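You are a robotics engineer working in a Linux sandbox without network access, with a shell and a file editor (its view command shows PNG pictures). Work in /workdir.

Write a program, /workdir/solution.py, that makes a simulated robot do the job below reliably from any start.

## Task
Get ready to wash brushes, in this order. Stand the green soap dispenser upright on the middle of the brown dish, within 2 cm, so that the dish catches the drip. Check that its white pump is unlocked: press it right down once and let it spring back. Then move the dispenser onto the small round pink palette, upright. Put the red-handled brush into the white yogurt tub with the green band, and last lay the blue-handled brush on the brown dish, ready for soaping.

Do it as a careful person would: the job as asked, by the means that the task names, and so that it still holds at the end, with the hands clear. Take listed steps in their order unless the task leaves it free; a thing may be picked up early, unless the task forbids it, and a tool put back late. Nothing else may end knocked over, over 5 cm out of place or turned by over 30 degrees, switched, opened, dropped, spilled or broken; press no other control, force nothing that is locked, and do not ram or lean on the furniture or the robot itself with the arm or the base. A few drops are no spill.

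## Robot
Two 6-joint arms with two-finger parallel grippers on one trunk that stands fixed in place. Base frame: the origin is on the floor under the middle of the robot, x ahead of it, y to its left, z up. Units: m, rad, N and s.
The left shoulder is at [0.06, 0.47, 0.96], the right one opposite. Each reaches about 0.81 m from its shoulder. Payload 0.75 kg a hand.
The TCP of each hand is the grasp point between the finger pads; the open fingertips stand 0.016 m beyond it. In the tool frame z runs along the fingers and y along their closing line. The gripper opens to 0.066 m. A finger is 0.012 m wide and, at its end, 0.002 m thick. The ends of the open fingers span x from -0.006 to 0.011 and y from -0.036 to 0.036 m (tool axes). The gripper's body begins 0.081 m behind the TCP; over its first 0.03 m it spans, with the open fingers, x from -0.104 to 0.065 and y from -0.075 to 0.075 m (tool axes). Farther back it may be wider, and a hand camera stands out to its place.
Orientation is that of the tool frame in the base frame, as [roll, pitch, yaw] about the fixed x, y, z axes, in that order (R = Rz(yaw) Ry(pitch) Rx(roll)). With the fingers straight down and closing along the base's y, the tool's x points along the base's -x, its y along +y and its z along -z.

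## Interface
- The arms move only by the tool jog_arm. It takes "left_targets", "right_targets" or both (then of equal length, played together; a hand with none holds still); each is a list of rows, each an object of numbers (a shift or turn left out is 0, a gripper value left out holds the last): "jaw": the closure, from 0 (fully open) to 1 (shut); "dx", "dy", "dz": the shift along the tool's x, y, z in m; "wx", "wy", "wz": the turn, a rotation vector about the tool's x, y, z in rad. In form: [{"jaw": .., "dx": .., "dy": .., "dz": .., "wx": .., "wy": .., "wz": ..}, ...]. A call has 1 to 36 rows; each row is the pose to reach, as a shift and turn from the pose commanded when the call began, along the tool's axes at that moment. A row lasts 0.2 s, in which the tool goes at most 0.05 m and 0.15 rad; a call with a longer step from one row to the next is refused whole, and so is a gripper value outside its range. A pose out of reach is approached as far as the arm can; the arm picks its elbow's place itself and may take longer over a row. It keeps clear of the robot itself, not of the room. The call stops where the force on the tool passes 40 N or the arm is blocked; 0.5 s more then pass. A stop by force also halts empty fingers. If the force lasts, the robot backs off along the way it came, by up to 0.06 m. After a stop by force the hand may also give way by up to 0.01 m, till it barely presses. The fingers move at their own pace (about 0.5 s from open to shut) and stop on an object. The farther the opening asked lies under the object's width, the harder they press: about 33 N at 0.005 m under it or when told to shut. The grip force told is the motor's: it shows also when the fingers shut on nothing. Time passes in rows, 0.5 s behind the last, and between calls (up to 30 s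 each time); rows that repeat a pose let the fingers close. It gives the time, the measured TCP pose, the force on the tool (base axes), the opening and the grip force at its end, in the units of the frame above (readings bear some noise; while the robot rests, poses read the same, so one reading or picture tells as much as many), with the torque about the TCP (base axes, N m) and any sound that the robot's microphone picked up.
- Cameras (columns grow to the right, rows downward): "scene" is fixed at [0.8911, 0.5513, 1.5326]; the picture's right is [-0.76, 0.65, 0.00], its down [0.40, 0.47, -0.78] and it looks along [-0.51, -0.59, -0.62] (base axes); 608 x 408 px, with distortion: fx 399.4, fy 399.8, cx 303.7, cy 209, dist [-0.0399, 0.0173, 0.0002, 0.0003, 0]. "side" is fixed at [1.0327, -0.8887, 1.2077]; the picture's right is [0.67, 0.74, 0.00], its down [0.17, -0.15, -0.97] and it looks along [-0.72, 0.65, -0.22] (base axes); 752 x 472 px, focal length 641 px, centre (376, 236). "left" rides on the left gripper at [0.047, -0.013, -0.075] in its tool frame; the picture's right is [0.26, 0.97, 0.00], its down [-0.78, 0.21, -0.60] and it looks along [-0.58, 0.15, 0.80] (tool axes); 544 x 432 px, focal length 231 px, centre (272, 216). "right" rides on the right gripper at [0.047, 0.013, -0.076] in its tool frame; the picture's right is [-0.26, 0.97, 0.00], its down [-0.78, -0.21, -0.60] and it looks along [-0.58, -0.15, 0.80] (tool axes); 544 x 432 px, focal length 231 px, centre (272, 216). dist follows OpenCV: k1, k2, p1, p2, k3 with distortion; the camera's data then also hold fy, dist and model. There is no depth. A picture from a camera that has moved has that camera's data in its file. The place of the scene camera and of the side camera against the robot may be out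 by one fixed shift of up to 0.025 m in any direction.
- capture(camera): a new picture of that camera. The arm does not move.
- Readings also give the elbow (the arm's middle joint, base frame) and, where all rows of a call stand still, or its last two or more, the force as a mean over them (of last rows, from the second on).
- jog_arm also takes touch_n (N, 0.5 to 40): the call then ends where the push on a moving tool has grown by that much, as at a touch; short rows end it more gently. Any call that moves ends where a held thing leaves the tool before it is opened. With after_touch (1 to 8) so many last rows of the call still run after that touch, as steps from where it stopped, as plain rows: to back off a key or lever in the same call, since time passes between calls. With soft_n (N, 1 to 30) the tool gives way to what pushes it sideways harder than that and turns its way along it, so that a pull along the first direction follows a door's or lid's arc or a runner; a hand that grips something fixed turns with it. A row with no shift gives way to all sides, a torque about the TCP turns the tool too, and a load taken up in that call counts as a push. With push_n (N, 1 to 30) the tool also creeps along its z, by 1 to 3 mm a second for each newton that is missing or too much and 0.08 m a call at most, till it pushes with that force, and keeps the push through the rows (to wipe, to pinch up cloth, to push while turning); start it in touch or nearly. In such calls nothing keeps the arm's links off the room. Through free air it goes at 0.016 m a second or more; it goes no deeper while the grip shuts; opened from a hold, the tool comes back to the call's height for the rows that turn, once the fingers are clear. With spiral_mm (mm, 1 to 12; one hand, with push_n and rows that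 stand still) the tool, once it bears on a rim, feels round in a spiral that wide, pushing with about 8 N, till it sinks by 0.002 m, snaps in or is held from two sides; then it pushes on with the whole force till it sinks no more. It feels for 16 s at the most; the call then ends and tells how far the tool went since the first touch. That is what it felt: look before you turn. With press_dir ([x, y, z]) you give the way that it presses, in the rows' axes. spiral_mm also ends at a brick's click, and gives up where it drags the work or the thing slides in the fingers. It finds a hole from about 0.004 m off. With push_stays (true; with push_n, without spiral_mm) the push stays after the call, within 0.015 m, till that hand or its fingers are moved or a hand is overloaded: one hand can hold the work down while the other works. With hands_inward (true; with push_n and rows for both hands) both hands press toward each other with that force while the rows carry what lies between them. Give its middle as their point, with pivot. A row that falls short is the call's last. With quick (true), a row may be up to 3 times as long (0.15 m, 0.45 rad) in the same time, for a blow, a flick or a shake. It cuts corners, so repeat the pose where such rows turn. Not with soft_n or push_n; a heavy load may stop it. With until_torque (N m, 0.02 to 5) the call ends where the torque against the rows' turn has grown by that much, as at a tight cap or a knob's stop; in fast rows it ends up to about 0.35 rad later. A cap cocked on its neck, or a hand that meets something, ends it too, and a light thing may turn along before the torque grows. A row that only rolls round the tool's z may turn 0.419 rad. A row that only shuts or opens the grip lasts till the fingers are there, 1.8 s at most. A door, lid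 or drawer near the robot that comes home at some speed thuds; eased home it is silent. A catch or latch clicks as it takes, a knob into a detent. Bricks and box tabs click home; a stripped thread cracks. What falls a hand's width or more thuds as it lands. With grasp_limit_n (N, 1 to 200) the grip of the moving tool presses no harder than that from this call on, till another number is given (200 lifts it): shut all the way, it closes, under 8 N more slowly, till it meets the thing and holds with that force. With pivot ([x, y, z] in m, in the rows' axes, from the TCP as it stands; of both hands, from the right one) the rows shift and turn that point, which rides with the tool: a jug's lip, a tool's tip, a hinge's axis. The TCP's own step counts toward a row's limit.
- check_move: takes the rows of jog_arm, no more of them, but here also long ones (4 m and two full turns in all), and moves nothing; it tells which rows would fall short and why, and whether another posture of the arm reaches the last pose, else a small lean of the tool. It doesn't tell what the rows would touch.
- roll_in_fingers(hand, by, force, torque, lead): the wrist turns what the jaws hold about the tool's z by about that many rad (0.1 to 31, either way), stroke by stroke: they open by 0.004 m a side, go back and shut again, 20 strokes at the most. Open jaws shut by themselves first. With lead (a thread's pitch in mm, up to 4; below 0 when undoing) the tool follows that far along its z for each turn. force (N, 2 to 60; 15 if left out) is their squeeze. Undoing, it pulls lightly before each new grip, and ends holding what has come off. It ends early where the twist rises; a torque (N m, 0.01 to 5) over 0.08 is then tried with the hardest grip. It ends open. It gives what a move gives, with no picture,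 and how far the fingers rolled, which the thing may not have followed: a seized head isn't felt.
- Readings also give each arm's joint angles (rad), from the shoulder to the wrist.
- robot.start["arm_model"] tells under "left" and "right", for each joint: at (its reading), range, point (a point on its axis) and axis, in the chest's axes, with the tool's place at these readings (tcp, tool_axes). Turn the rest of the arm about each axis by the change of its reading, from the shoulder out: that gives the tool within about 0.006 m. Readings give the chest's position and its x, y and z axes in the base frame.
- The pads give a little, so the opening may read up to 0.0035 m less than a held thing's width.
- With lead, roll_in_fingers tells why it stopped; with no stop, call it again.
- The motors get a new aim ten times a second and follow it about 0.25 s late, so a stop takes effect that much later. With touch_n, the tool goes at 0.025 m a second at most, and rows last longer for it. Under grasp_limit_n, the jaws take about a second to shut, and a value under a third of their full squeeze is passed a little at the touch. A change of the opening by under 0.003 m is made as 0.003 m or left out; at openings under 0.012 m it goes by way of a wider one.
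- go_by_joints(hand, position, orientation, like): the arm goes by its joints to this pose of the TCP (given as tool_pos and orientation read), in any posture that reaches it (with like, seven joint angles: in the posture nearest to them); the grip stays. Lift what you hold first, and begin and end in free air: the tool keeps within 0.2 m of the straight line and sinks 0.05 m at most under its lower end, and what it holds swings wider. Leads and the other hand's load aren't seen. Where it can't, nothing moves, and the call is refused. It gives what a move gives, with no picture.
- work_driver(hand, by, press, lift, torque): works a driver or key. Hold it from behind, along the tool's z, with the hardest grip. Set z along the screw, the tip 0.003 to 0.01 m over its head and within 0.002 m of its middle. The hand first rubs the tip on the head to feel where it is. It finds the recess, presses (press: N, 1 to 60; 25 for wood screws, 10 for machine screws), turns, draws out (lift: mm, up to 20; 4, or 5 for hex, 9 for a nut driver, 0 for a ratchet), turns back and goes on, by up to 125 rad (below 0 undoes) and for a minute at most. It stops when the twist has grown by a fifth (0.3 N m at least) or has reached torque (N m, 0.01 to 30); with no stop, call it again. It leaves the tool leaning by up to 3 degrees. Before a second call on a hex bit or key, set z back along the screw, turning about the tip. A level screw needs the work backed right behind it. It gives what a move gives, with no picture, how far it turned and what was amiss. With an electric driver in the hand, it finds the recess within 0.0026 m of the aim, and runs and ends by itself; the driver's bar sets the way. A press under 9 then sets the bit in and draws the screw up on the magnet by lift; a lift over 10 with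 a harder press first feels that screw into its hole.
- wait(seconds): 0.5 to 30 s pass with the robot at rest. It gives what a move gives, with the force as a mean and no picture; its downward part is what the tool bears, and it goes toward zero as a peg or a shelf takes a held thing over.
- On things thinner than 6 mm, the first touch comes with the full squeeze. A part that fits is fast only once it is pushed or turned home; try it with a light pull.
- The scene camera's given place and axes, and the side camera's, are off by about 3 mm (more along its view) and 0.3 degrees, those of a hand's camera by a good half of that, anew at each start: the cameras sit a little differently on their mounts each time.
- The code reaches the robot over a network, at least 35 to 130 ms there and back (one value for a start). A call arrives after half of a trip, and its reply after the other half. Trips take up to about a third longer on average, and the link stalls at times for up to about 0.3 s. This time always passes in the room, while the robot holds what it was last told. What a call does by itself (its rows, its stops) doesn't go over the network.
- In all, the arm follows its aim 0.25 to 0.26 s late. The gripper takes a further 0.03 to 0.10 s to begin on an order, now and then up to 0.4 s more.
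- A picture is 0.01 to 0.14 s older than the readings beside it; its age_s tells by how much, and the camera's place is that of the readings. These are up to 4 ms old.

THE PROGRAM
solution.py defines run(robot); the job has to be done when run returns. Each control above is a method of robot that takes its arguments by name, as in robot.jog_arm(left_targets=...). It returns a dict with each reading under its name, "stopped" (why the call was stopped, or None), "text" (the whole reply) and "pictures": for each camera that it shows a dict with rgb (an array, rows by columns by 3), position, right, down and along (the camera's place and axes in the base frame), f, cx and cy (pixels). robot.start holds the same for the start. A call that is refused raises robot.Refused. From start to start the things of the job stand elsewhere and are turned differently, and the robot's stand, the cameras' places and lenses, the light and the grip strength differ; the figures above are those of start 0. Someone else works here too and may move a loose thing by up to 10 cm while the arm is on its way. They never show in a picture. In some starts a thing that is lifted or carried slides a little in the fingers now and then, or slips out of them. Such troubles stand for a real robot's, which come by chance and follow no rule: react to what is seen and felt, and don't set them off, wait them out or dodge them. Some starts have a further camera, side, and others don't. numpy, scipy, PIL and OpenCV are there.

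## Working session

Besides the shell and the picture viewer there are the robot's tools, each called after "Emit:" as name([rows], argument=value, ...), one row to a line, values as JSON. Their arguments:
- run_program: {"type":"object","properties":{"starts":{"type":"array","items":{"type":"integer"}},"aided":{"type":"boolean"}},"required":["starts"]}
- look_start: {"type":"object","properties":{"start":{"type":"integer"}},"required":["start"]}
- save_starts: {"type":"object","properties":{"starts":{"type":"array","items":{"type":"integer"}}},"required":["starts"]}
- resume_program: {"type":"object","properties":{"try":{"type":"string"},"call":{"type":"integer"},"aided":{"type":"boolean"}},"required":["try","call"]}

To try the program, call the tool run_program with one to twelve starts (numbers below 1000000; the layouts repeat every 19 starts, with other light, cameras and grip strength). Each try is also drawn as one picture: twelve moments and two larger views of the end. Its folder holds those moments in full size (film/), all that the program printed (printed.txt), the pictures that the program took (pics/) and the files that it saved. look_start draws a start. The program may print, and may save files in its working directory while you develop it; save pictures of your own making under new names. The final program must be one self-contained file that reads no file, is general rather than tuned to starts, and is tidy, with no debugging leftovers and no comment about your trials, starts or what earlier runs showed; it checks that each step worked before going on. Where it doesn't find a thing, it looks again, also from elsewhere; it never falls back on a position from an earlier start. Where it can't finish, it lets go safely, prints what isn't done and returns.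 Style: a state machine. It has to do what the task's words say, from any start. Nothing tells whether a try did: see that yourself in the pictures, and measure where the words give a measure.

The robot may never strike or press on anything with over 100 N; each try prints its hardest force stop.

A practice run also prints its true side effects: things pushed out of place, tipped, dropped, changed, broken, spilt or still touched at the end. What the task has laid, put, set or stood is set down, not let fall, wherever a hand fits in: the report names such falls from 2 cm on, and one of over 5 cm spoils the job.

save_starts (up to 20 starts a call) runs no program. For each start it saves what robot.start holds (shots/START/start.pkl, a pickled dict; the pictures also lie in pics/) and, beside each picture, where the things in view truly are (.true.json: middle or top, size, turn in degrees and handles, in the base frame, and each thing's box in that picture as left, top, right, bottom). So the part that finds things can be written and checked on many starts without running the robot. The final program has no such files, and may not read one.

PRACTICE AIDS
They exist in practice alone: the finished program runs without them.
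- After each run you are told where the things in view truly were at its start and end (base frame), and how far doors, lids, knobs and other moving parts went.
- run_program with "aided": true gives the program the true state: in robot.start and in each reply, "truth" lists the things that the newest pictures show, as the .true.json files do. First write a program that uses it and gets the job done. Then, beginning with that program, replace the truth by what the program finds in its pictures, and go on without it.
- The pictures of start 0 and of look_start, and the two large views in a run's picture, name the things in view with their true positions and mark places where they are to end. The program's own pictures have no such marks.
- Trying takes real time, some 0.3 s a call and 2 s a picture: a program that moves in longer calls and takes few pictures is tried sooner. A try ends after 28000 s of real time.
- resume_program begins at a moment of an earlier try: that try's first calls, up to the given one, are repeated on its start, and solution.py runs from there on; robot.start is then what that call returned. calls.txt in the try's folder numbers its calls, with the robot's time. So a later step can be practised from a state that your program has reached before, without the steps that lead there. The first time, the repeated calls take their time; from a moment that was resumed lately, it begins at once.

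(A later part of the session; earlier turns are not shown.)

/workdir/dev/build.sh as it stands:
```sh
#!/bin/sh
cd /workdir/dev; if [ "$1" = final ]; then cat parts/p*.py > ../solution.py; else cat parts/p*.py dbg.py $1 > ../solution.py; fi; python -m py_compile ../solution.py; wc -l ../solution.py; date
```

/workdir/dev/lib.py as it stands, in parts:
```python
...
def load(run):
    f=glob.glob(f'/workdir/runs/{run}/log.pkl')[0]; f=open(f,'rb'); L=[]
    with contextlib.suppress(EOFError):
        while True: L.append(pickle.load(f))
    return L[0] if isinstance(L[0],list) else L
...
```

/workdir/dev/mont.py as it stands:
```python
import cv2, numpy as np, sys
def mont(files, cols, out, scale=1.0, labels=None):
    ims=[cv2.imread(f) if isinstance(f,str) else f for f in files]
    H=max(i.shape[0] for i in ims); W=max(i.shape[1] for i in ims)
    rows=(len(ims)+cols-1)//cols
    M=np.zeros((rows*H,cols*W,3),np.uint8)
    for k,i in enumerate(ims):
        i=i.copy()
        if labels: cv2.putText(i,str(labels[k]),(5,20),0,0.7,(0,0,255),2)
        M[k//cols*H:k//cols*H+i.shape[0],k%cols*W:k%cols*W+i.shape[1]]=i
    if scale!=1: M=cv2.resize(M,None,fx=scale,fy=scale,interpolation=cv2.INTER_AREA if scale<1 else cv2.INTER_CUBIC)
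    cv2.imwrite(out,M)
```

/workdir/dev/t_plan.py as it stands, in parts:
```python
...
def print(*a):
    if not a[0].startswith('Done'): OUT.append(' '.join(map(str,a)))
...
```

View /workdir/runs/021_start44/film.png

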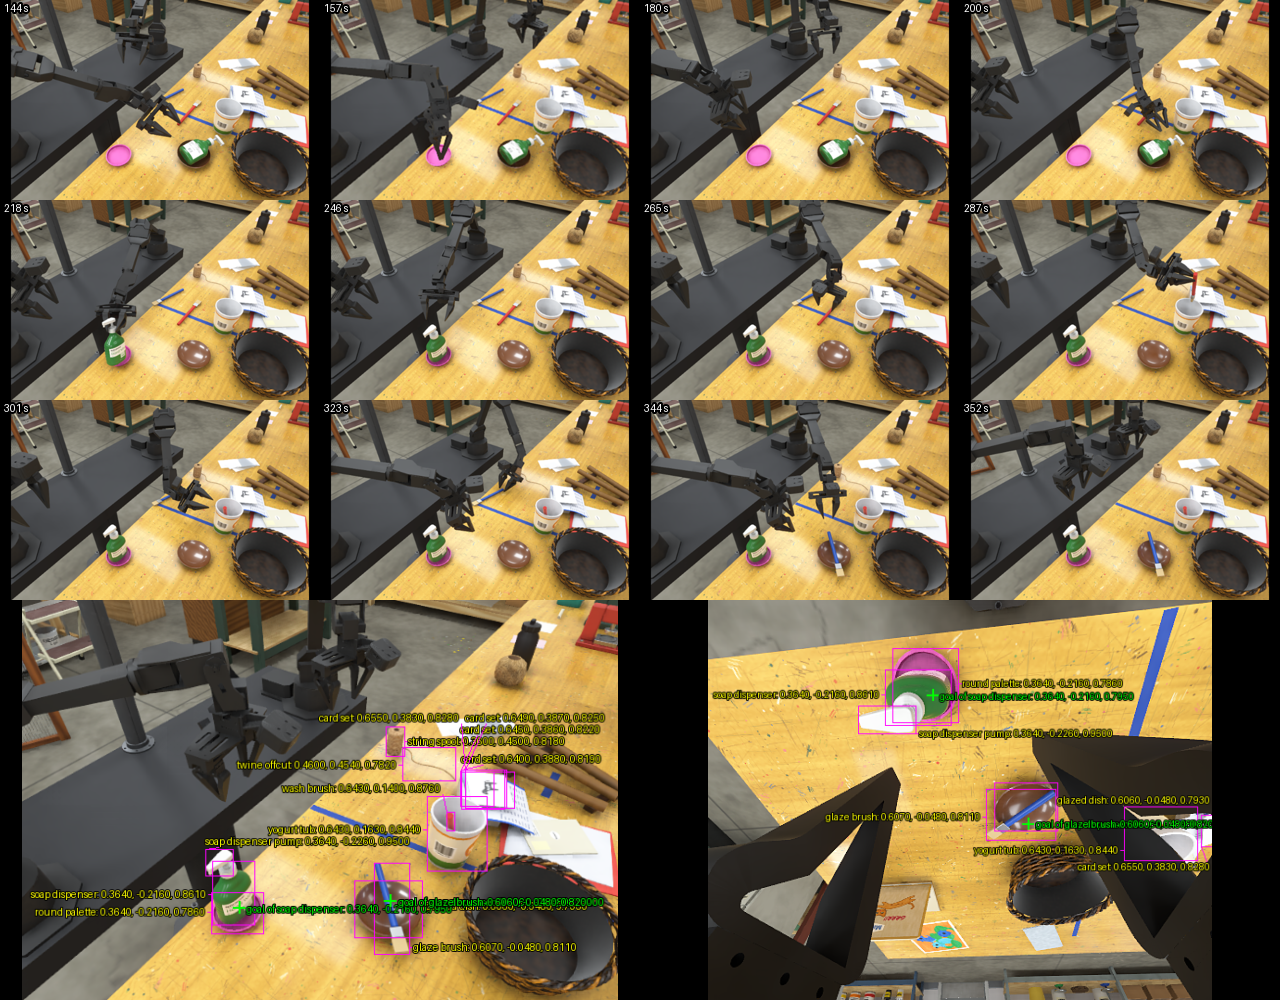

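```bash
cd /workdir/dev; ./build.sh final; python sm.py 021; awk '$1>=19 && $1<=62' ../runs/021_start44/notes.txt | grep -v "find \(red\|blue\|yogurt\|brown\|pink\)" | cut -c1-190; cat ../runs/020_start44/notes.txt | awk '$1==35' | cut -c1-100; python - <<'E'
exec(open('lib.py').read())
L=load('021_start44')
for i,(n,k,r) in enumerate(L):
    if r.get('stopped'): print(i,r['stopped'][:90],r['left_ft_force'],r['left_joint angles'])
E
```

```text
1847 ../solution.py
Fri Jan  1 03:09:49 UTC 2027
021_start44 Ltcacas|Ltcas|Ltcas|k wall=360,221MB so0.88 yo0.83 br0.87 pi0.82 re0.71 bl0.94
19   find soap dispenser 1.00  (616.4 -24.2 817.5) yaw -25 tilt 86.6 err (2.4 0.8 -0.5) tyaw 155.0 ttilt 87
19 STATE CHOOSE t=177 cpu=20 wall=76
19   plan left grasp (0.0 0.0 124.7) [0.87 0.5  0.  ] goal (367.2 -215.2 792.0) [-0.72  1.26  0.79  1.34  0.27  0.11] [-1.21  1.24  0.83  2.6   0.54  0.44]
19 STATE TAKE t=177 cpu=20 wall=76
20     move r (241.1 -322.5 1066.0) miss (1.6 0.2 -2.3 -0.8 3.0 -4.0) F [9.8, 4.9, 6.3] load 0.0 w 0.0659
22     move l (584.3 49.7 856.3) miss (0.3 -1.0 1.3 -3.2 1.3 -2.6) F [-11.9, 11.6, 6.1] load 0.0 w 0.0659
24   find soap dispenser 0.99  (616.7 -24.1 817.9) yaw -25 tilt 86.4 err (2.7 0.9 -0.1) tyaw 155.0 ttilt 87
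25     move l (625.3 31.7 832.5) miss (-0.5 -1.1 2.1 -1.9 -0.1 -1.0) F [-13.0, 13.4, 8.8] load 0.0 w 0.0659
26     move l (638.8 27.2 822.4) miss (-1.4 0.4 1.0 -0.2 2.3 -1.0) F [-14.2, 13.6, 10.1] load 0.0 w 0.0659
28   find soap dispenser 0.92  (617.3 -24.2 818.4) yaw -24 tilt 86.5 err (3.3 0.8 0.4) tyaw 155.0 ttilt 87
29     grip l 0.0279 29.9 (640.0 27.8 822.7) [-0.72  1.25  0.78  1.22  0.29  0.23]
29 STATE CARRY t=210 cpu=22 wall=119
31     move l (364.5 -214.6 944.7) miss (-0.8 0.9 5.0 -7.2 6.1 4.1) F [-10.5, 25.7, 3.6] load 3.0 w 0.0268
31 STATE AIM t=218 cpu=22 wall=130
32     TRUE soap dispenser [0.376, -0.231, 0.888] 88.0 25 [0.806, 0.969] None
34   find soap dispenser 0.88  (378.4 -231.0 888.6) yaw -90 tilt 25.9 err (2.4 -0.0 0.6) tyaw 88.0 ttilt 25
34   in hand moved (33.0 -37.6 7.9 -326.5 -311.5 -44.7)
34 STATE CARRY t=218 cpu=24 wall=134
35    TEXT stops so far: 1, the hardest at 40 N
35    TEXT stopped in row 4 (left hand): the force on the tool passed its limit at 40 N (the readings are from after the stop); the commanded pose is now the measured one
37     move l (370.1 -218.9 930.7) miss (-0.0 0.6 -10.3 16.2 4.3 0.1) F [-3.1, 11.1, -2.1] load 3.0 w 0.0268
37 STATE AIM t=226 cpu=24 wall=148
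38     TRUE soap dispenser [0.364, -0.213, 0.87] 88.0 2 [0.799, 0.94] None
40   find soap dispenser 0.93  (366.8 -213.5 870.3) yaw -91 tilt 1.7 err (2.8 -0.5 0.3) tyaw 88.0 ttilt 2
40   in hand moved (0.2 1.8 -0.5 12.2 4.7 -21.6)
40 STATE SET_DOWN t=226 cpu=24 wall=150
41    TEXT stops so far: 2, the hardest at 40 N
41    TEXT stopped in row 4 (left hand): the force on the tool passed its limit at 40 N (the readings are from after the stop); the commanded pose is now the measured one
43     move l (369.2 -219.8 938.7) miss (-0.5 0.1 -2.1 2.8 -2.7 -2.1) F [2.3, -7.3, -10.5] load 3.0 w 0.0268
44     move l (367.3 -221.3 938.6) miss (-2.4 -1.4 7.5 -7.2 2.4 2.5) F [0.5, -5.6, 1.6] load 3.0 w 0.0268
45     move l (369.2 -220.6 934.1) miss (-0.5 -0.6 3.1 -7.3 3.4 -3.9) F [0.5, -2.8, 2.5] load 3.0 w 0.0268
46     move l (369.9 -219.8 932.7) miss (0.2 0.2 1.7 -3.5 0.6 -1.9) F [0.7, -5.8, 1.8] load 3.0 w 0.0268
47     move l (370.5 -219.8 921.8) miss (0.8 0.1 0.7 -1.7 0.1 5.0) F [1.9, -4.8, 2.3] load 3.0 w 0.0268
48     move l (369.9 -220.3 921.7) miss (0.2 -0.3 1.6 -8.5 -7.2 -3.4) F [1.5, -11.1, 5.0] load 0.0 w 0.0268
49     TRUE soap dispenser [0.364, -0.216, 0.861] 87.0 0 [0.792, 0.929] None
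51     grip l 0.0657 0.1 (369.8 -220.3 921.3) [-1.18  1.18  0.65  0.7   0.22  2.3 ]
52     move l (336.6 -165.9 948.3) miss (0.2 0.1 -1.8 1.3 2.9 1.8) F [5.0, -15.4, -11.2] load 0.0 w 0.0657
55   find soap dispenser 0.98  (367.2 -216.8 860.5) yaw -92 tilt 0.0 err (3.2 -0.8 -0.5) tyaw 88.0 ttilt 0
55 STATE CHOOSE t=246 cpu=25 wall=183
55 PRINT Done: stand the dispenser on the palette.
55 STATE CHOOSE t=246 cpu=25 wall=183
55   plan left grasp (-67.3 -0.0 12.9) [-0.21  0.   -0.98] goal (644.8 143.2 879.1) [-0.67  1.01  1.01 -0.23  0.99  1.  ] [-0.72  1.1   1.17  2.37  1.05 -2.11]
55 STATE TAKE t=246 cpu=33 wall=190
56     move r (320.9 -390.1 1143.7) miss (4.4 -0.0 -3.2 -4.3 8.7 -3.9) F [-9.0, -2.0, -12.2] load 0.0 w 0.0659
58     move l (475.3 106.3 867.2) miss (1.1 0.8 -0.2 1.2 -0.2 5.5) F [-8.0, 7.0, 2.5] load 0.0 w 0.0657
60   find soap dispenser 0.89  (367.4 -216.7 860.5) yaw -92 tilt 0.0 err (3.4 -0.7 -0.5) tyaw 88.0 ttilt 0
61     move l (473.7 96.0 815.0) miss (-0.6 1.9 -1.5 4.4 -1.4 -2.8) F [-13.9, 12.2, 3.6] load 0.0 w 0.0357
62     move l (474.0 95.2 814.6) miss (-0.3 1.2 -1.9 6.5 1.0 7.7) F [-17.2, 14.8, 1.4] load 0.0 w 0.0357
35    TEXT stops so far: 1, the hardest at 40 N
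35    TEXT stopped in row 5 (left hand): the force on the tool passed its limit at 40 N (the reading
35 stopped in row 4 (left hand): the force on the tool passed its limit at 40 N (the readings [2.7, -6.9, -0.1] [1.223, 0.983, 0.0, 1.049, -2.499, 0.485, -0.538]
41 stopped in row 4 (left hand): the force on the tool passed its limit at 40 N (the readings [-0.2, 6.9, -0.9] [1.183, 0.972, 0.0, 0.82, -0.56, 0.279, -2.433]
```

Emit:
run_program(starts=[48,49,50,51,52,53,54,55,56,57], aided=false)

```text
start 48: the program ran to its end; ended at 299 s after 173 calls; force stops 0; side effects: none; picture: runs/022_start48/film.png
truly, at the start (base frame, m): soap dispenser middle [0.452, -0.18, 0.848], turned 90.0 degrees; glazed dish middle [0.589, 0.004, 0.793], turned -157.0 degrees; soap dispenser pump middle [0.452, -0.19, 0.938], slid to -0.0 (shut 0.0, open 0.013); round palette middle [0.351, -0.018, 0.786], turned 144.0 degrees; wash brush middle [0.458, 0.255, 0.786], turned 108.0 degrees; yogurt tub middle [0.598, 0.233, 0.844], turned 166.0 degrees; glaze brush middle [0.332, 0.253, 0.786], turned -100.0 degrees
truly, at the end (base frame, m): soap dispenser middle [0.351, -0.019, 0.861], turned 90.0 degrees; glazed dish middle [0.589, 0.004, 0.793], turned -157.0 degrees; soap dispenser pump middle [0.351, -0.028, 0.95], slid to -0.0 (shut 0.0, open 0.013); round palette middle [0.351, -0.018, 0.786], turned 144.0 degrees; wash brush middle [0.607, 0.21, 0.878], turned 113.0 degrees; yogurt tub middle [0.599, 0.233, 0.844], turned 166.0 degrees; glaze brush middle [0.59, 0.005, 0.811], turned -40.0 degrees; string spool middle [0.36, 0.5, 0.818], turned 90.0 degrees
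truly, parts that move: soap dispenser pump slides from 0 (shut) to 13 (open) mm: -0 at the start, -0 to 13 on the way, -0 at the end; stickered laptop lid turns from 0 (shut) to 135 (open) degrees: 107 at the start, 107 to 107 on the way, 107 at the end
Done: stand the dispenser on the dish.
Done: press the pump and let it spring back.
Done: stand the dispenser on the palette.
Done: put the red brush into the tub.
Done: lay the blue brush on the dish.

start 49: the program ran to its end; ended at 246 s after 155 calls; force stops 0; side effects: none; picture: runs/022_start49/film.png
truly, at the start (base frame, m): soap dispenser middle [0.621, -0.06, 0.848], turned 90.0 degrees; glazed dish middle [0.485, -0.01, 0.793], turned -1.0 degrees; soap dispenser pump middle [0.621, -0.07, 0.938], slid to -0.0 (shut 0.0, open 0.013); round palette middle [0.516, -0.183, 0.786], turned 76.0 degrees; wash brush middle [0.481, 0.258, 0.786], turned 114.0 degrees; yogurt tub middle [0.631, 0.186, 0.844], turned -4.0 degrees; glaze brush middle [0.366, 0.105, 0.786], turned 80.0 degrees; string spool middle [0.36, 0.45, 0.818], turned 90.0 degrees; twine offcut middle [0.46, 0.454, 0.782]
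truly, at the end (base frame, m): soap dispenser middle [0.516, -0.183, 0.861], turned 76.0 degrees; glazed dish middle [0.485, -0.01, 0.793], turned -1.0 degrees; soap dispenser pump middle [0.514, -0.193, 0.95], slid to -0.0 (shut 0.0, open 0.013); round palette middle [0.516, -0.183, 0.786], turned 76.0 degrees; wash brush middle [0.631, 0.161, 0.878], turned 90.0 degrees; yogurt tub middle [0.631, 0.186, 0.844], turned -4.0 degrees; glaze brush middle [0.485, -0.008, 0.811], turned 51.0 degrees; string spool middle [0.36, 0.45, 0.818], turned 90.0 degrees; twine offcut middle [0.46, 0.454, 0.782]; card set middle [0.64, 0.388, 0.819], turned 108.0 degrees; card set middle [0.645, 0.386, 0.822], turned 120.0 degrees; card set middle [0.649, 0.387, 0.825], turned 112.0 degrees; card set middle [0.655, 0.383, 0.828], turned 117.0 degrees
truly, parts that move: soap dispenser pump slides from 0 (shut) to 13 (open) mm: -0 at the start, -0 to 13 on the way, -0 at the end; stickered laptop lid turns from 0 (shut) to 135 (open) degrees: 107 at the start, 107 to 107 on the way, 107 at the end
Done: stand the dispenser on the dish.
Done: press the pump and let it spring back.
Done: stand the dispenser on the palette.
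Done: put the red brush into the tub.
Done: lay the blue brush on the dish.

start 50: the program ran to its end; ended at 312 s after 171 calls; force stops 0; side effects: none; picture: runs/022_start50/film.png
truly, at the start (base frame, m): soap dispenser middle [0.627, -0.28, 0.848], turned 90.0 degrees; glazed dish middle [0.593, -0.091, 0.793], turned 4.0 degrees; soap dispenser pump middle [0.627, -0.29, 0.938], slid to -0.0 (shut 0.0, open 0.013); round palette middle [0.439, -0.235, 0.786], turned 37.0 degrees; wash brush middle [0.486, 0.154, 0.786], turned 86.0 degrees; yogurt tub middle [0.588, 0.115, 0.844], turned -11.0 degrees; glaze brush middle [0.406, -0.068, 0.786], turned 22.0 degrees; string spool middle [0.36, 0.4, 0.818], turned 90.0 degrees
truly, at the end (base frame, m): soap dispenser middle [0.44, -0.233, 0.861], turned 92.0 degrees; glazed dish middle [0.593, -0.091, 0.793], turned 4.0 degrees; soap dispenser pump middle [0.44, -0.243, 0.95], slid to -0.0 (shut 0.0, open 0.013); round palette middle [0.439, -0.235, 0.786], turned 37.0 degrees; wash brush middle [0.593, 0.092, 0.878], turned 94.0 degrees; yogurt tub middle [0.588, 0.117, 0.844], turned -11.0 degrees; glaze brush middle [0.596, -0.089, 0.811], turned 22.0 degrees; string spool middle [0.36, 0.4, 0.818], turned 90.0 degrees; twine offcut middle [0.46, 0.404, 0.782]; card set middle [0.64, 0.338, 0.819], turned 108.0 degrees; card set middle [0.645, 0.336, 0.822], turned 120.0 degrees; card set middle [0.649, 0.337, 0.825], turned 112.0 degrees; card set middle [0.655, 0.332, 0.828], turned 117.0 degrees; paperback book middle [0.643, 0.314, 0.797], turned 110.0 degrees
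truly, parts that move: soap dispenser pump slides from 0 (shut) to 13 (open) mm: -0 at the start, -0 to 13 on the way, -0 at the end; stickered laptop lid turns from 0 (shut) to 135 (open) degrees: 107 at the start, 107 to 107 on the way, 107 at the end
Done: stand the dispenser on the dish.
Done: press the pump and let it spring back.
Done: stand the dispenser on the palette.
Done: put the red brush into the tub.
Done: lay the blue brush on the dish.

start 51: the program ran to its end; ended at 264 s after 170 calls; force stops 0; side effects: none; picture: runs/022_start51/film.png
truly, at the start (base frame, m): soap dispenser middle [0.527, -0.174, 0.848], turned 90.0 degrees; glazed dish middle [0.607, -0.046, 0.793], turned 170.0 degrees; soap dispenser pump middle [0.527, -0.184, 0.938], slid to -0.0 (shut 0.0, open 0.013); round palette middle [0.343, -0.051, 0.786], turned 6.0 degrees; wash brush middle [0.47, 0.213, 0.786], turned -93.0 degrees; yogurt tub middle [0.574, 0.249, 0.844], turned 154.0 degrees; glaze brush middle [0.354, 0.111, 0.786], turned -122.0 degrees; string spool middle [0.36, 0.5, 0.818], turned 90.0 degrees
truly, at the end (base frame, m): soap dispenser middle [0.344, -0.052, 0.861], turned 105.0 degrees; glazed dish middle [0.607, -0.046, 0.793], turned 170.0 degrees; soap dispenser pump middle [0.347, -0.062, 0.95], slid to -0.0 (shut 0.0, open 0.013); round palette middle [0.343, -0.051, 0.786], turned 6.0 degrees; wash brush middle [0.551, 0.258, 0.877], turned -21.0 degrees; yogurt tub middle [0.574, 0.249, 0.844], turned 154.0 degrees; glaze brush middle [0.61, -0.047, 0.811], turned -44.0 degrees; string spool middle [0.36, 0.5, 0.818], turned 90.0 degrees
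truly, parts that move: soap dispenser pump slides from 0 (shut) to 13 (open) mm: -0 at the start, -0 to 13 on the way, -0 at the end; stickered laptop lid turns from 0 (shut) to 135 (open) degrees: 107 at the start, 107 to 107 on the way, 107 at the end
Done: stand the dispenser on the dish.
Done: press the pump and let it spring back.
Done: stand the dispenser on the palette.
Done: put the red brush into the tub.
Done: lay the blue brush on the dish.

start 52: the program ran to its end; ended at 272 s after 162 calls; force stops 0; side effects: none; picture: runs/022_start52/film.png
truly, at the start (base frame, m): soap dispenser middle [0.562, -0.049, 0.848], turned 90.0 degrees; glazed dish middle [0.601, 0.102, 0.793], turned -85.0 degrees; soap dispenser pump middle [0.562, -0.059, 0.938], slid to -0.0 (shut 0.0, open 0.013); round palette middle [0.354, -0.135, 0.786], turned -76.0 degrees; wash brush middle [0.47, 0.28, 0.786], turned 90.0 degrees; yogurt tub middle [0.585, 0.27, 0.844], turned -65.0 degrees; glaze brush middle [0.406, 0.28, 0.786], turned 97.0 degrees
truly, at the end (base frame, m): soap dispenser middle [0.354, -0.136, 0.861], turned 85.0 degrees; glazed dish middle [0.601, 0.102, 0.793], turned -85.0 degrees; soap dispenser pump middle [0.353, -0.145, 0.95], slid to -0.0 (shut 0.0, open 0.013); round palette middle [0.354, -0.135, 0.786], turned -76.0 degrees; wash brush middle [0.615, 0.28, 0.879], turned -163.0 degrees; yogurt tub middle [0.585, 0.27, 0.844], turned -65.0 degrees; glaze brush middle [0.597, 0.103, 0.811], turned 157.0 degrees
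truly, parts that move: soap dispenser pump slides from 0 (shut) to 13 (open) mm: -0 at the start, -0 to 13 on the way, -0 at the end; stickered laptop lid turns from 0 (shut) to 135 (open) degrees: 107 at the start, 107 to 107 on the way, 107 at the end
Done: stand the dispenser on the dish.
Done: press the pump and let it spring back.
Done: stand the dispenser on the palette.
Done: put the red brush into the tub.
Done: lay the blue brush on the dish.

start 53: the program ran to its end; ended at 260 s after 153 calls; force stops 0; side effects: none; picture: runs/022_start53/film.png
truly, at the start (base frame, m): soap dispenser middle [0.663, -0.175, 0.848], turned 90.0 degrees; glazed dish middle [0.412, -0.021, 0.793], turned -174.0 degrees; soap dispenser pump middle [0.663, -0.185, 0.938], slid to -0.0 (shut 0.0, open 0.013); round palette middle [0.454, -0.196, 0.786], turned 138.0 degrees; wash brush middle [0.407, 0.165, 0.786], turned 95.0 degrees; yogurt tub middle [0.651, 0.063, 0.844], turned 177.0 degrees; glaze brush middle [0.336, 0.185, 0.786], turned 101.0 degrees; string spool middle [0.36, 0.45, 0.818], turned 90.0 degrees
truly, at the end (base frame, m): soap dispenser middle [0.457, -0.198, 0.861], turned 76.0 degrees; glazed dish middle [0.412, -0.021, 0.793], turned -174.0 degrees; soap dispenser pump middle [0.454, -0.208, 0.95], slid to -0.0 (shut 0.0, open 0.013); round palette middle [0.454, -0.196, 0.786], turned 138.0 degrees; wash brush middle [0.629, 0.052, 0.878], turned 23.0 degrees; yogurt tub middle [0.651, 0.063, 0.844], turned 177.0 degrees; glaze brush middle [0.413, -0.022, 0.811], turned 117.0 degrees; string spool middle [0.36, 0.45, 0.818], turned 90.0 degrees; twine offcut middle [0.46, 0.454, 0.782]; card set middle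 [0.64, 0.388, 0.819], turned 108.0 degrees; card set middle [0.649, 0.387, 0.825], turned 112.0 degrees; card set middle [0.655, 0.382, 0.828], turned 117.0 degrees; paperback book middle [0.643, 0.364, 0.797], turned 110.0 degrees
truly, parts that move: soap dispenser pump slides from 0 (shut) to 13 (open) mm: -0 at the start, -0 to 13 on the way, -0 at the end; stickered laptop lid turns from 0 (shut) to 135 (open) degrees: 107 at the start, 107 to 107 on the way, 107 at the end
Done: stand the dispenser on the dish.
Done: press the pump and let it spring back.
Done: stand the dispenser on the palette.
Done: put the red brush into the tub.
Done: lay the blue brush on the dish.

start 54: the program ran to its end; ended at 254 s after 153 calls; force stops 0; side effects: none; picture: runs/022_start54/film.png
truly, at the start (base frame, m): soap dispenser middle [0.648, -0.228, 0.848], turned 90.0 degrees; glazed dish middle [0.427, -0.005, 0.793], turned 144.0 degrees; soap dispenser pump middle [0.648, -0.238, 0.938], slid to -0.0 (shut 0.0, open 0.013); round palette middle [0.422, -0.191, 0.786], turned -22.0 degrees; wash brush middle [0.463, 0.242, 0.786], turned -102.0 degrees; yogurt tub middle [0.574, 0.206, 0.844], turned 80.0 degrees; glaze brush middle [0.388, 0.212, 0.786], turned 91.0 degrees; string spool middle [0.36, 0.45, 0.818], turned 90.0 degrees
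truly, at the end (base frame, m): soap dispenser middle [0.423, -0.19, 0.861], turned 92.0 degrees; glazed dish middle [0.427, -0.005, 0.793], turned 144.0 degrees; soap dispenser pump middle [0.423, -0.2, 0.95], slid to -0.0 (shut 0.0, open 0.013); round palette middle [0.422, -0.191, 0.786], turned -22.0 degrees; wash brush middle [0.572, 0.202, 0.871], turned 179.0 degrees; yogurt tub middle [0.554, 0.201, 0.844], turned 71.0 degrees; glaze brush middle [0.427, -0.006, 0.811], turned 121.0 degrees; string spool middle [0.36, 0.45, 0.818], turned 90.0 degrees; twine offcut middle [0.46, 0.454, 0.782]; card set middle [0.64, 0.388, 0.819], turned 108.0 degrees; card set middle [0.645, 0.386, 0.822], turned 120.0 degrees; card set middle [0.649, 0.387, 0.825], turned 112.0 degrees; card set middle [0.655, 0.383, 0.828], turned 117.0 degrees; card set middle [0.638, 0.393, 0.816], turned 116.0 degrees; paperback book middle [0.643, 0.365, 0.797], turned 110.0 degrees
truly, parts that move: soap dispenser pump slides from 0 (shut) to 13 (open) mm: -0 at the start, -0 to 13 on the way, -0 at the end; stickered laptop lid turns from 0 (shut) to 135 (open) degrees: 107 at the start, 107 to 107 on the way, 107 at the end
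Done: stand the dispenser on the dish.
Done: press the pump and let it spring back.
Done: stand the dispenser on the palette.
Done: put the red brush into the tub.
Done: lay the blue brush on the dish.

start 55: the program ran to its end; ended at 279 s after 167 calls; force stops 0; side effects: none; picture: runs/022_start55/film.png
truly, at the start (base frame, m): soap dispenser middle [0.549, -0.282, 0.848], turned 90.0 degrees; glazed dish middle [0.567, -0.013, 0.793], turned -140.0 degrees; soap dispenser pump middle [0.549, -0.292, 0.938], slid to -0.0 (shut 0.0, open 0.013); round palette middle [0.386, -0.275, 0.786], turned 116.0 degrees; wash brush middle [0.479, 0.274, 0.786], turned 69.0 degrees; yogurt tub middle [0.624, 0.198, 0.844], turned -118.0 degrees; glaze brush middle [0.335, 0.137, 0.786], turned -78.0 degrees
truly, at the end (base frame, m): soap dispenser middle [0.387, -0.27, 0.861], turned 90.0 degrees; glazed dish middle [0.567, -0.013, 0.793], turned -140.0 degrees; soap dispenser pump middle [0.387, -0.279, 0.95], slid to -0.0 (shut 0.0, open 0.013); round palette middle [0.386, -0.275, 0.786], turned 116.0 degrees; wash brush middle [0.617, 0.176, 0.877], turned 70.0 degrees; yogurt tub middle [0.624, 0.199, 0.844], turned -118.0 degrees; glaze brush middle [0.567, -0.014, 0.811], turned -48.0 degrees; string spool middle [0.36, 0.45, 0.818], turned 90.0 degrees; twine offcut middle [0.46, 0.454, 0.782]; card set middle [0.64, 0.388, 0.819], turned 108.0 degrees; card set middle [0.645, 0.386, 0.822], turned 120.0 degrees; card set middle [0.649, 0.387, 0.825], turned 112.0 degrees; card set middle [0.655, 0.382, 0.828], turned 117.0 degrees
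truly, parts that move: soap dispenser pump slides from 0 (shut) to 13 (open) mm: -0 at the start, -0 to 13 on the way, -0 at the end; stickered laptop lid turns from 0 (shut) to 135 (open) degrees: 107 at the start, 107 to 107 on the way, 107 at the end
Done: stand the dispenser on the dish.
Done: press the pump and let it spring back.
Done: stand the dispenser on the palette.
Setback: the red brush has moved.
Done: put the red brush into the tub.
Done: lay the blue brush on the dish.

start 56: the program ran to its end; ended at 218 s after 145 calls; force stops 0; side effects: none; picture: runs/022_start56/film.png
truly, at the start (base frame, m): soap dispenser middle [0.664, -0.161, 0.848], turned 90.0 degrees; glazed dish middle [0.537, -0.031, 0.793], turned 174.0 degrees; soap dispenser pump middle [0.664, -0.171, 0.938], slid to -0.0 (shut 0.0, open 0.013); round palette middle [0.355, -0.094, 0.786], turned -68.0 degrees; wash brush middle [0.498, 0.258, 0.786], turned -90.0 degrees; yogurt tub middle [0.633, 0.161, 0.844], turned 0.0 degrees; glaze brush middle [0.44, 0.216, 0.786], turned -93.0 degrees; string spool middle [0.36, 0.45, 0.818], turned 90.0 degrees; twine offcut middle [0.46, 0.454, 0.782]
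truly, at the end (base frame, m): soap dispenser middle [0.354, -0.093, 0.861], turned 90.0 degrees; glazed dish middle [0.537, -0.031, 0.793], turned 175.0 degrees; soap dispenser pump middle [0.354, -0.102, 0.95], slid to -0.0 (shut 0.0, open 0.013); round palette middle [0.355, -0.094, 0.786], turned -68.0 degrees; wash brush middle [0.625, 0.185, 0.878], turned -68.0 degrees; yogurt tub middle [0.633, 0.161, 0.844], turned 0.0 degrees; glaze brush middle [0.538, -0.03, 0.811], turned -63.0 degrees; string spool middle [0.36, 0.45, 0.818], turned 90.0 degrees; twine offcut middle [0.46, 0.454, 0.782]
truly, parts that move: soap dispenser pump slides from 0 (shut) to 13 (open) mm: -0 at the start, -0 to 13 on the way, -0 at the end; stickered laptop lid turns from 0 (shut) to 135 (open) degrees: 107 at the start, 107 to 107 on the way, 107 at the end
Done: stand the dispenser on the dish.
Done: press the pump and let it spring back.
Done: stand the dispenser on the palette.
Done: put the red brush into the tub.
Done: lay the blue brush on the dish.

start 57: the program ran to its end; ended at 313 s after 188 calls; force stops 0; side effects: none; picture: runs/022_start57/film.png
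truly, at the start (base frame, m): soap dispenser middle [0.551, -0.283, 0.848], turned 90.0 degrees; glazed dish middle [0.603, -0.036, 0.793], turned -38.0 degrees; soap dispenser pump middle [0.551, -0.293, 0.938], slid to -0.0 (shut 0.0, open 0.013); round palette middle [0.396, -0.176, 0.786], turned -74.0 degrees; wash brush middle [0.462, 0.273, 0.786], turned 91.0 degrees; yogurt tub middle [0.569, 0.213, 0.844], turned 1.0 degrees; glaze brush middle [0.396, 0.159, 0.786], turned 105.0 degrees
truly, at the end (base frame, m): soap dispenser middle [0.397, -0.178, 0.861], turned 102.0 degrees; glazed dish middle [0.603, -0.036, 0.793], turned -38.0 degrees; soap dispenser pump middle [0.399, -0.188, 0.95], slid to -0.0 (shut 0.0, open 0.013); round palette middle [0.396, -0.176, 0.786], turned -74.0 degrees; wash brush middle [0.577, 0.196, 0.871], turned 113.0 degrees; yogurt tub middle [0.569, 0.213, 0.844], turned 1.0 degrees; glaze brush middle [0.604, -0.035, 0.811], turned 46.0 degrees; string spool middle [0.36, 0.45, 0.818], turned 90.0 degrees; twine offcut middle [0.46, 0.454, 0.782]; card set middle [0.64, 0.388, 0.819], turned 108.0 degrees; card set middle [0.645, 0.386, 0.822], turned 120.0 degrees; card set middle [0.649, 0.387, 0.825], turned 112.0 degrees; card set middle [0.655, 0.382, 0.828], turned 117.0 degrees
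truly, parts that move: soap dispenser pump slides from 0 (shut) to 13 (open) mm: -0 at the start, -0 to 13 on the way, -0 at the end; stickered laptop lid turns from 0 (shut) to 135 (open) degrees: 107 at the start, 107 to 107 on the way, 107 at the end
Done: stand the dispenser on the dish.
Done: press the pump and let it spring back.
Done: stand the dispenser on the palette.
Done: put the red brush into the tub.
Setback: the blue brush has moved.
Done: lay the blue brush on the dish.
```

View /workdir/runs/022_start54/film.png

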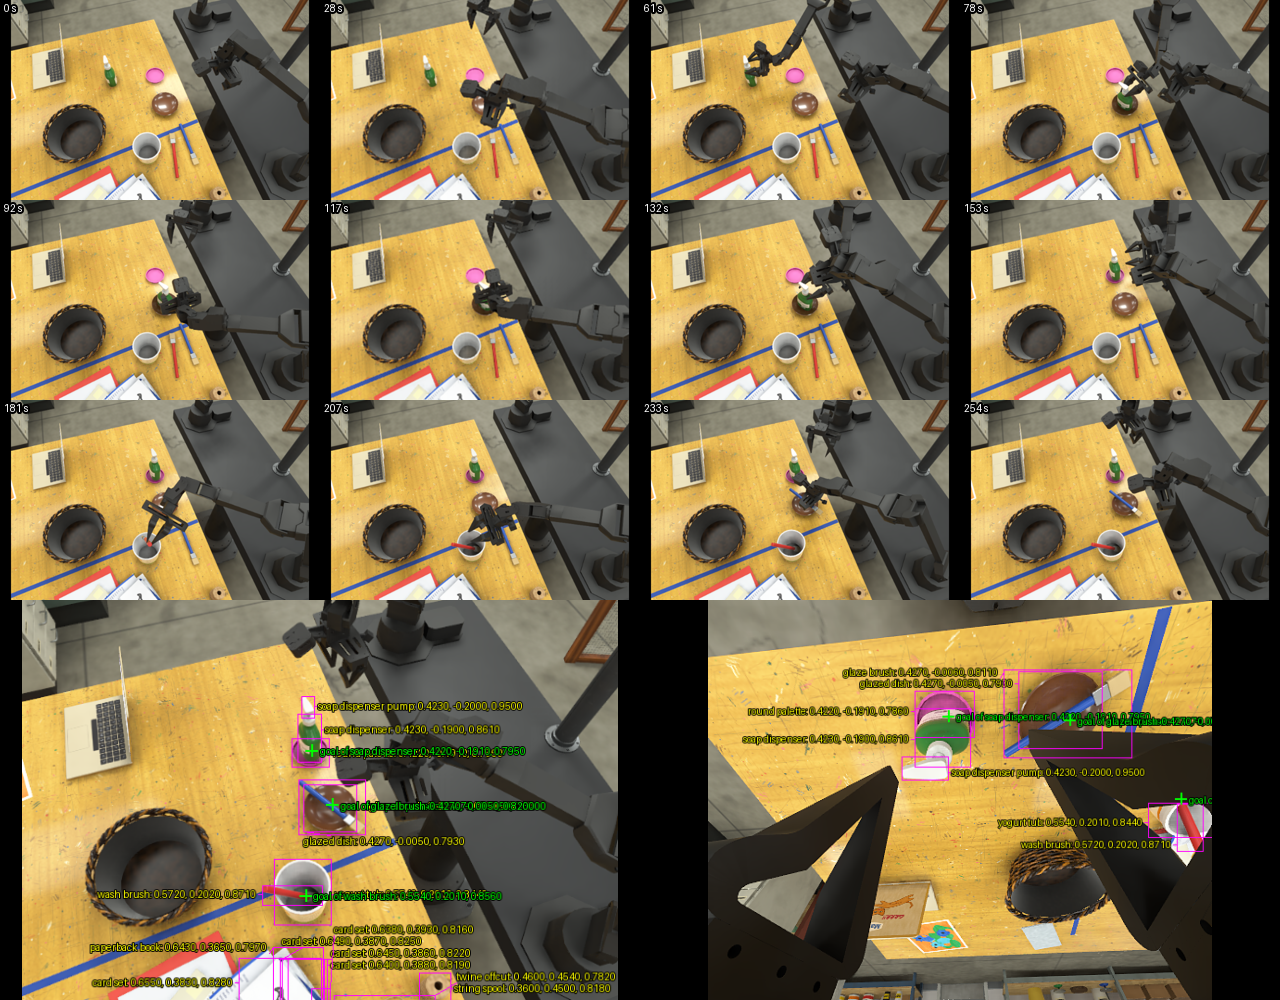

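```bash
cd /workdir/runs/022_start54; ls . film | head -40 | tr '\n' ' '; echo; ls pics | tr '\n' ' ' | cut -c1-3000; echo; cat /workdir/dev/mont.py; cat pics/000_scene.json | head -c 700
```

```text
.: calls.txt film film.png pics printed.txt solution.py  film: 00_0s.png 01_28s.png 02_61s.png 03_78s.png 04_92s.png 05_117s.png 06_132s.png 07_153s.png 08_181s.png 09_207s.png 10_233s.png 11_254s.png 
000_left.json 000_left.png 000_right.json 000_right.png 000_scene.json 000_scene.png 000_side.json 000_side.png 009_left.json 009_left.png 010_right.json 010_right.png 014_left.json 014_left.png 015_right.json 015_right.png 019_left.json 019_left.png 020_right.json 020_right.png 021_scene.json 021_scene.png 025_scene.json 025_scene.png 026_right.json 026_right.png 029_scene.json 029_scene.png 030_right.json 030_right.png 034_scene.json 034_scene.png 035_left.json 035_left.png 036_right.json 036_right.png 042_scene.json 042_scene.png 043_left.json 043_left.png 047_scene.json 047_scene.png 048_left.json 048_left.png 049_right.json 049_right.png 053_scene.json 053_scene.png 054_left.json 054_left.png 055_right.json 055_right.png 077_scene.json 077_scene.png 078_left.json 078_left.png 079_right.json 079_right.png 083_scene.json 083_scene.png 084_right.json 084_right.png 087_scene.json 087_scene.png 088_right.json 088_right.png 092_scene.json 092_scene.png 093_left.json 093_left.png 094_right.json 094_right.png 099_scene.json 099_scene.png 100_left.json 100_left.png 103_scene.json 103_scene.png 104_left.json 104_left.png 105_right.json 105_right.png 109_scene.json 109_scene.png 110_left.json 110_left.png 113_scene.json 113_scene.png 114_left.json 114_left.png 117_scene.json 117_scene.png 118_left.json 118_left.png 119_right.json 119_right.png 121_scene.json 121_scene.png 122_left.json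 122_left.png 123_right.json 123_right.png 125_scene.json 125_scene.png 126_left.json 126_left.png 127_right.json 127_right.png 133_scene.json 133_scene.png 134_right.json 134_right.png 137_scene.json 137_scene.png 138_left.json 138_left.png 139_right.json 139_right.png 144_scene.json 144_scene.png 145_left.json 145_left.png 148_scene.json 148_scene.png 149_left.json 149_left.png 152_scene.json 152_scene.png 153_left.json 153_left.png 154_right.json 154_right.png 159_scene.json 159_scene.png 160_right.json 160_right.png 163_scene.json 163_scene.png 164_left.json 164_left.png 165_right.json 165_right.png 168_scene.json 168_scene.png 169_left.json 169_left.png 170_right.json 170_right.png 

import cv2, numpy as np, sys
def mont(files, cols, out, scale=1.0, labels=None):
    ims=[cv2.imread(f) if isinstance(f,str) else f for f in files]
    H=max(i.shape[0] for i in ims); W=max(i.shape[1] for i in ims)
    rows=(len(ims)+cols-1)//cols
    M=np.zeros((rows*H,cols*W,3),np.uint8)
    for k,i in enumerate(ims):
        i=i.copy()
        if labels: cv2.putText(i,str(labels[k]),(5,20),0,0.7,(0,0,255),2)
        M[k//cols*H:k//cols*H+i.shape[0],k%cols*W:k%cols*W+i.shape[1]]=i
    if scale!=1: M=cv2.resize(M,None,fx=scale,fy=scale,interpolation=cv2.INTER_AREA if scale<1 else cv2.INTER_CUBIC)
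    cv2.imwrite(out,M)
{"position": [0.6005, 0.4668, 1.7476], "right": [-0.9547, 0.2974, 0.0], "down": [0.2597, 0.8337, -0.4873], "along": [-0.1449, -0.4653, -0.8732], "f": 450.1, "cx": 303.7, "cy": 209.0, "fy": 450.5, "dist": [-0.0399, 0.0173, 0.0002, 0.0003, 0], "model": "radial", "age_s": 0.072}
```

```bash
cd /workdir/dev; python - <<'E'
from mont import *
P='/workdir/runs/022_start54/pics/'
ims=[];lab=[]
for n in ['117_scene','121_scene','125_scene','133_scene','137_scene']:
    ims.append(cv2.resize(cv2.imread(P+n+'.png')[200:360,220:380],(320,320),interpolation=cv2.INTER_CUBIC)); lab.append(n)
for n in ['114_left','118_left','122_left','126_left','138_left','110_left','119_right','123_right','127_right','134_right']:
    ims.append(cv2.resize(cv2.imread(P+n+'.png')[:,56:488],(320,320),interpolation=cv2.INTER_AREA)); lab.append(n)
mont(ims,5,'/workdir/view/a.png',labels=lab)
E
```

```text
(no output)
```

View /workdir/view/a.png

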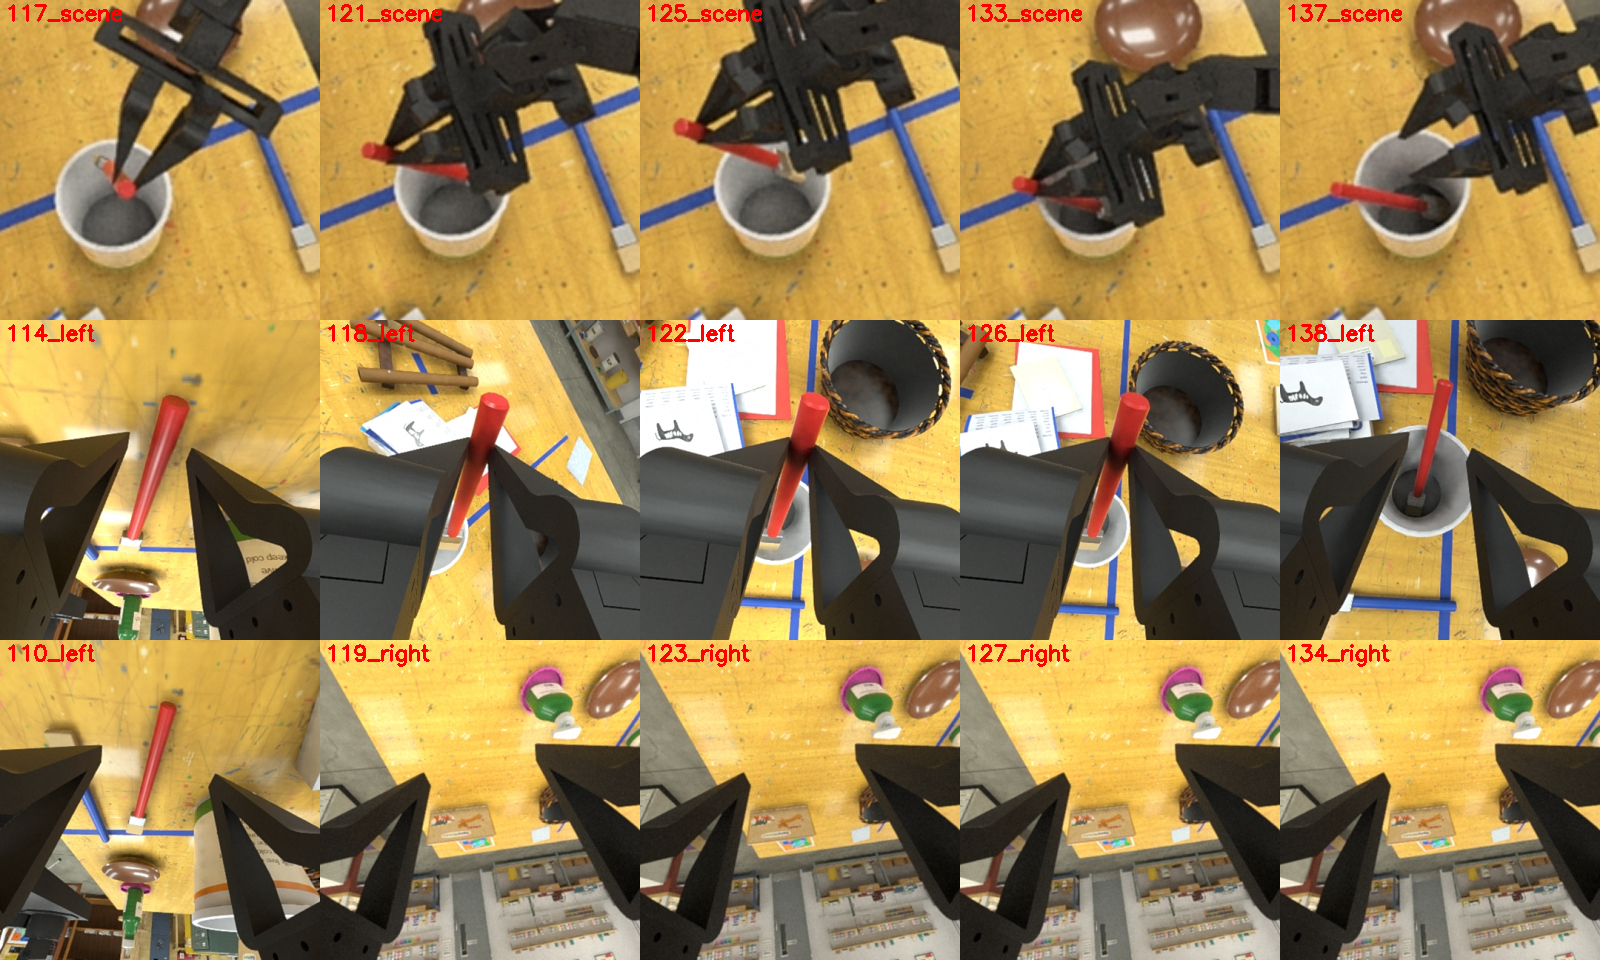

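```bash
cd /workdir/dev; cp ../solution.py /workdir/dev/final_022.py; cp -r parts parts_v4; ./build.sh
```

```text
1907 ../solution.py
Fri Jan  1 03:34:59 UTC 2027
```

Emit:
run_program(starts=[54,35], aided=true)

```text
start 54: the program ran to its end; ended at 350 s after 197 calls; force stops 0; side effects: none; picture: runs/023_start54/film.png
truly, at the start (base frame, m): soap dispenser middle [0.648, -0.228, 0.848], turned 90.0 degrees; glazed dish middle [0.427, -0.005, 0.793], turned 144.0 degrees; soap dispenser pump middle [0.648, -0.238, 0.938], slid to -0.0 (shut 0.0, open 0.013); round palette middle [0.422, -0.191, 0.786], turned -22.0 degrees; wash brush middle [0.463, 0.242, 0.786], turned -102.0 degrees; yogurt tub middle [0.574, 0.206, 0.844], turned 80.0 degrees; glaze brush middle [0.388, 0.212, 0.786], turned 91.0 degrees; string spool middle [0.36, 0.45, 0.818], turned 90.0 degrees
truly, at the end (base frame, m): soap dispenser middle [0.423, -0.19, 0.861], turned 104.0 degrees; glazed dish middle [0.427, -0.005, 0.793], turned 144.0 degrees; soap dispenser pump middle [0.426, -0.2, 0.95], slid to -0.0 (shut 0.0, open 0.013); round palette middle [0.422, -0.191, 0.786], turned -22.0 degrees; wash brush middle [0.598, 0.207, 0.871], turned -178.0 degrees; yogurt tub middle [0.579, 0.207, 0.844], turned 60.0 degrees; glaze brush middle [0.427, -0.006, 0.811], turned 121.0 degrees; string spool middle [0.36, 0.45, 0.818], turned 90.0 degrees; twine offcut middle [0.46, 0.454, 0.782]; card set middle [0.64, 0.388, 0.819], turned 108.0 degrees; card set middle [0.645, 0.386, 0.822], turned 120.0 degrees; card set middle [0.649, 0.387, 0.825], turned 112.0 degrees; card set middle [0.655, 0.383, 0.828], turned 117.0 degrees; card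 set middle [0.638, 0.393, 0.816], turned 116.0 degrees; paperback book middle [0.643, 0.365, 0.797], turned 110.0 degrees
truly, parts that move: soap dispenser pump slides from 0 (shut) to 13 (open) mm: -0 at the start, -0 to 13 on the way, -0 at the end; stickered laptop lid turns from 0 (shut) to 135 (open) degrees: 107 at the start, 107 to 107 on the way, 107 at the end

start 35: the program ran to its end; ended at 220 s after 146 calls; force stops 0; side effects: none; picture: runs/023_start35/film.png
truly, at the start (base frame, m): soap dispenser middle [0.648, -0.228, 0.848], turned 90.0 degrees; glazed dish middle [0.427, -0.005, 0.793], turned 144.0 degrees; soap dispenser pump middle [0.648, -0.238, 0.938], slid to -0.0 (shut 0.0, open 0.013); round palette middle [0.422, -0.191, 0.786], turned -22.0 degrees; wash brush middle [0.463, 0.242, 0.786], turned -102.0 degrees; yogurt tub middle [0.574, 0.206, 0.844], turned 80.0 degrees; glaze brush middle [0.388, 0.212, 0.786], turned 91.0 degrees
truly, at the end (base frame, m): soap dispenser middle [0.421, -0.19, 0.861], turned 90.0 degrees; glazed dish middle [0.427, -0.005, 0.793], turned 144.0 degrees; soap dispenser pump middle [0.421, -0.2, 0.95], slid to -0.0 (shut 0.0, open 0.013); round palette middle [0.422, -0.191, 0.786], turned -22.0 degrees; wash brush middle [0.576, 0.224, 0.871], turned -92.0 degrees; yogurt tub middle [0.574, 0.206, 0.844], turned 80.0 degrees; glaze brush middle [0.427, -0.003, 0.811], turned 121.0 degrees; string spool middle [0.36, 0.45, 0.818], turned 90.0 degrees; twine offcut middle [0.46, 0.454, 0.782]; card set middle [0.64, 0.388, 0.819], turned 108.0 degrees; card set middle [0.645, 0.386, 0.822], turned 120.0 degrees; card set middle [0.649, 0.387, 0.825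], turned 112.0 degrees; card set middle [0.655, 0.382, 0.828], turned 117.0 degrees; paperback book middle [0.643, 0.364, 0.797], turned 110.0 degrees
truly, parts that move: soap dispenser pump slides from 0 (shut) to 13 (open) mm: -0 at the start, -0 to 13 on the way, -0 at the end; stickered laptop lid turns from 0 (shut) to 135 (open) degrees: 107 at the start, 107 to 107 on the way, 107 at the end
```

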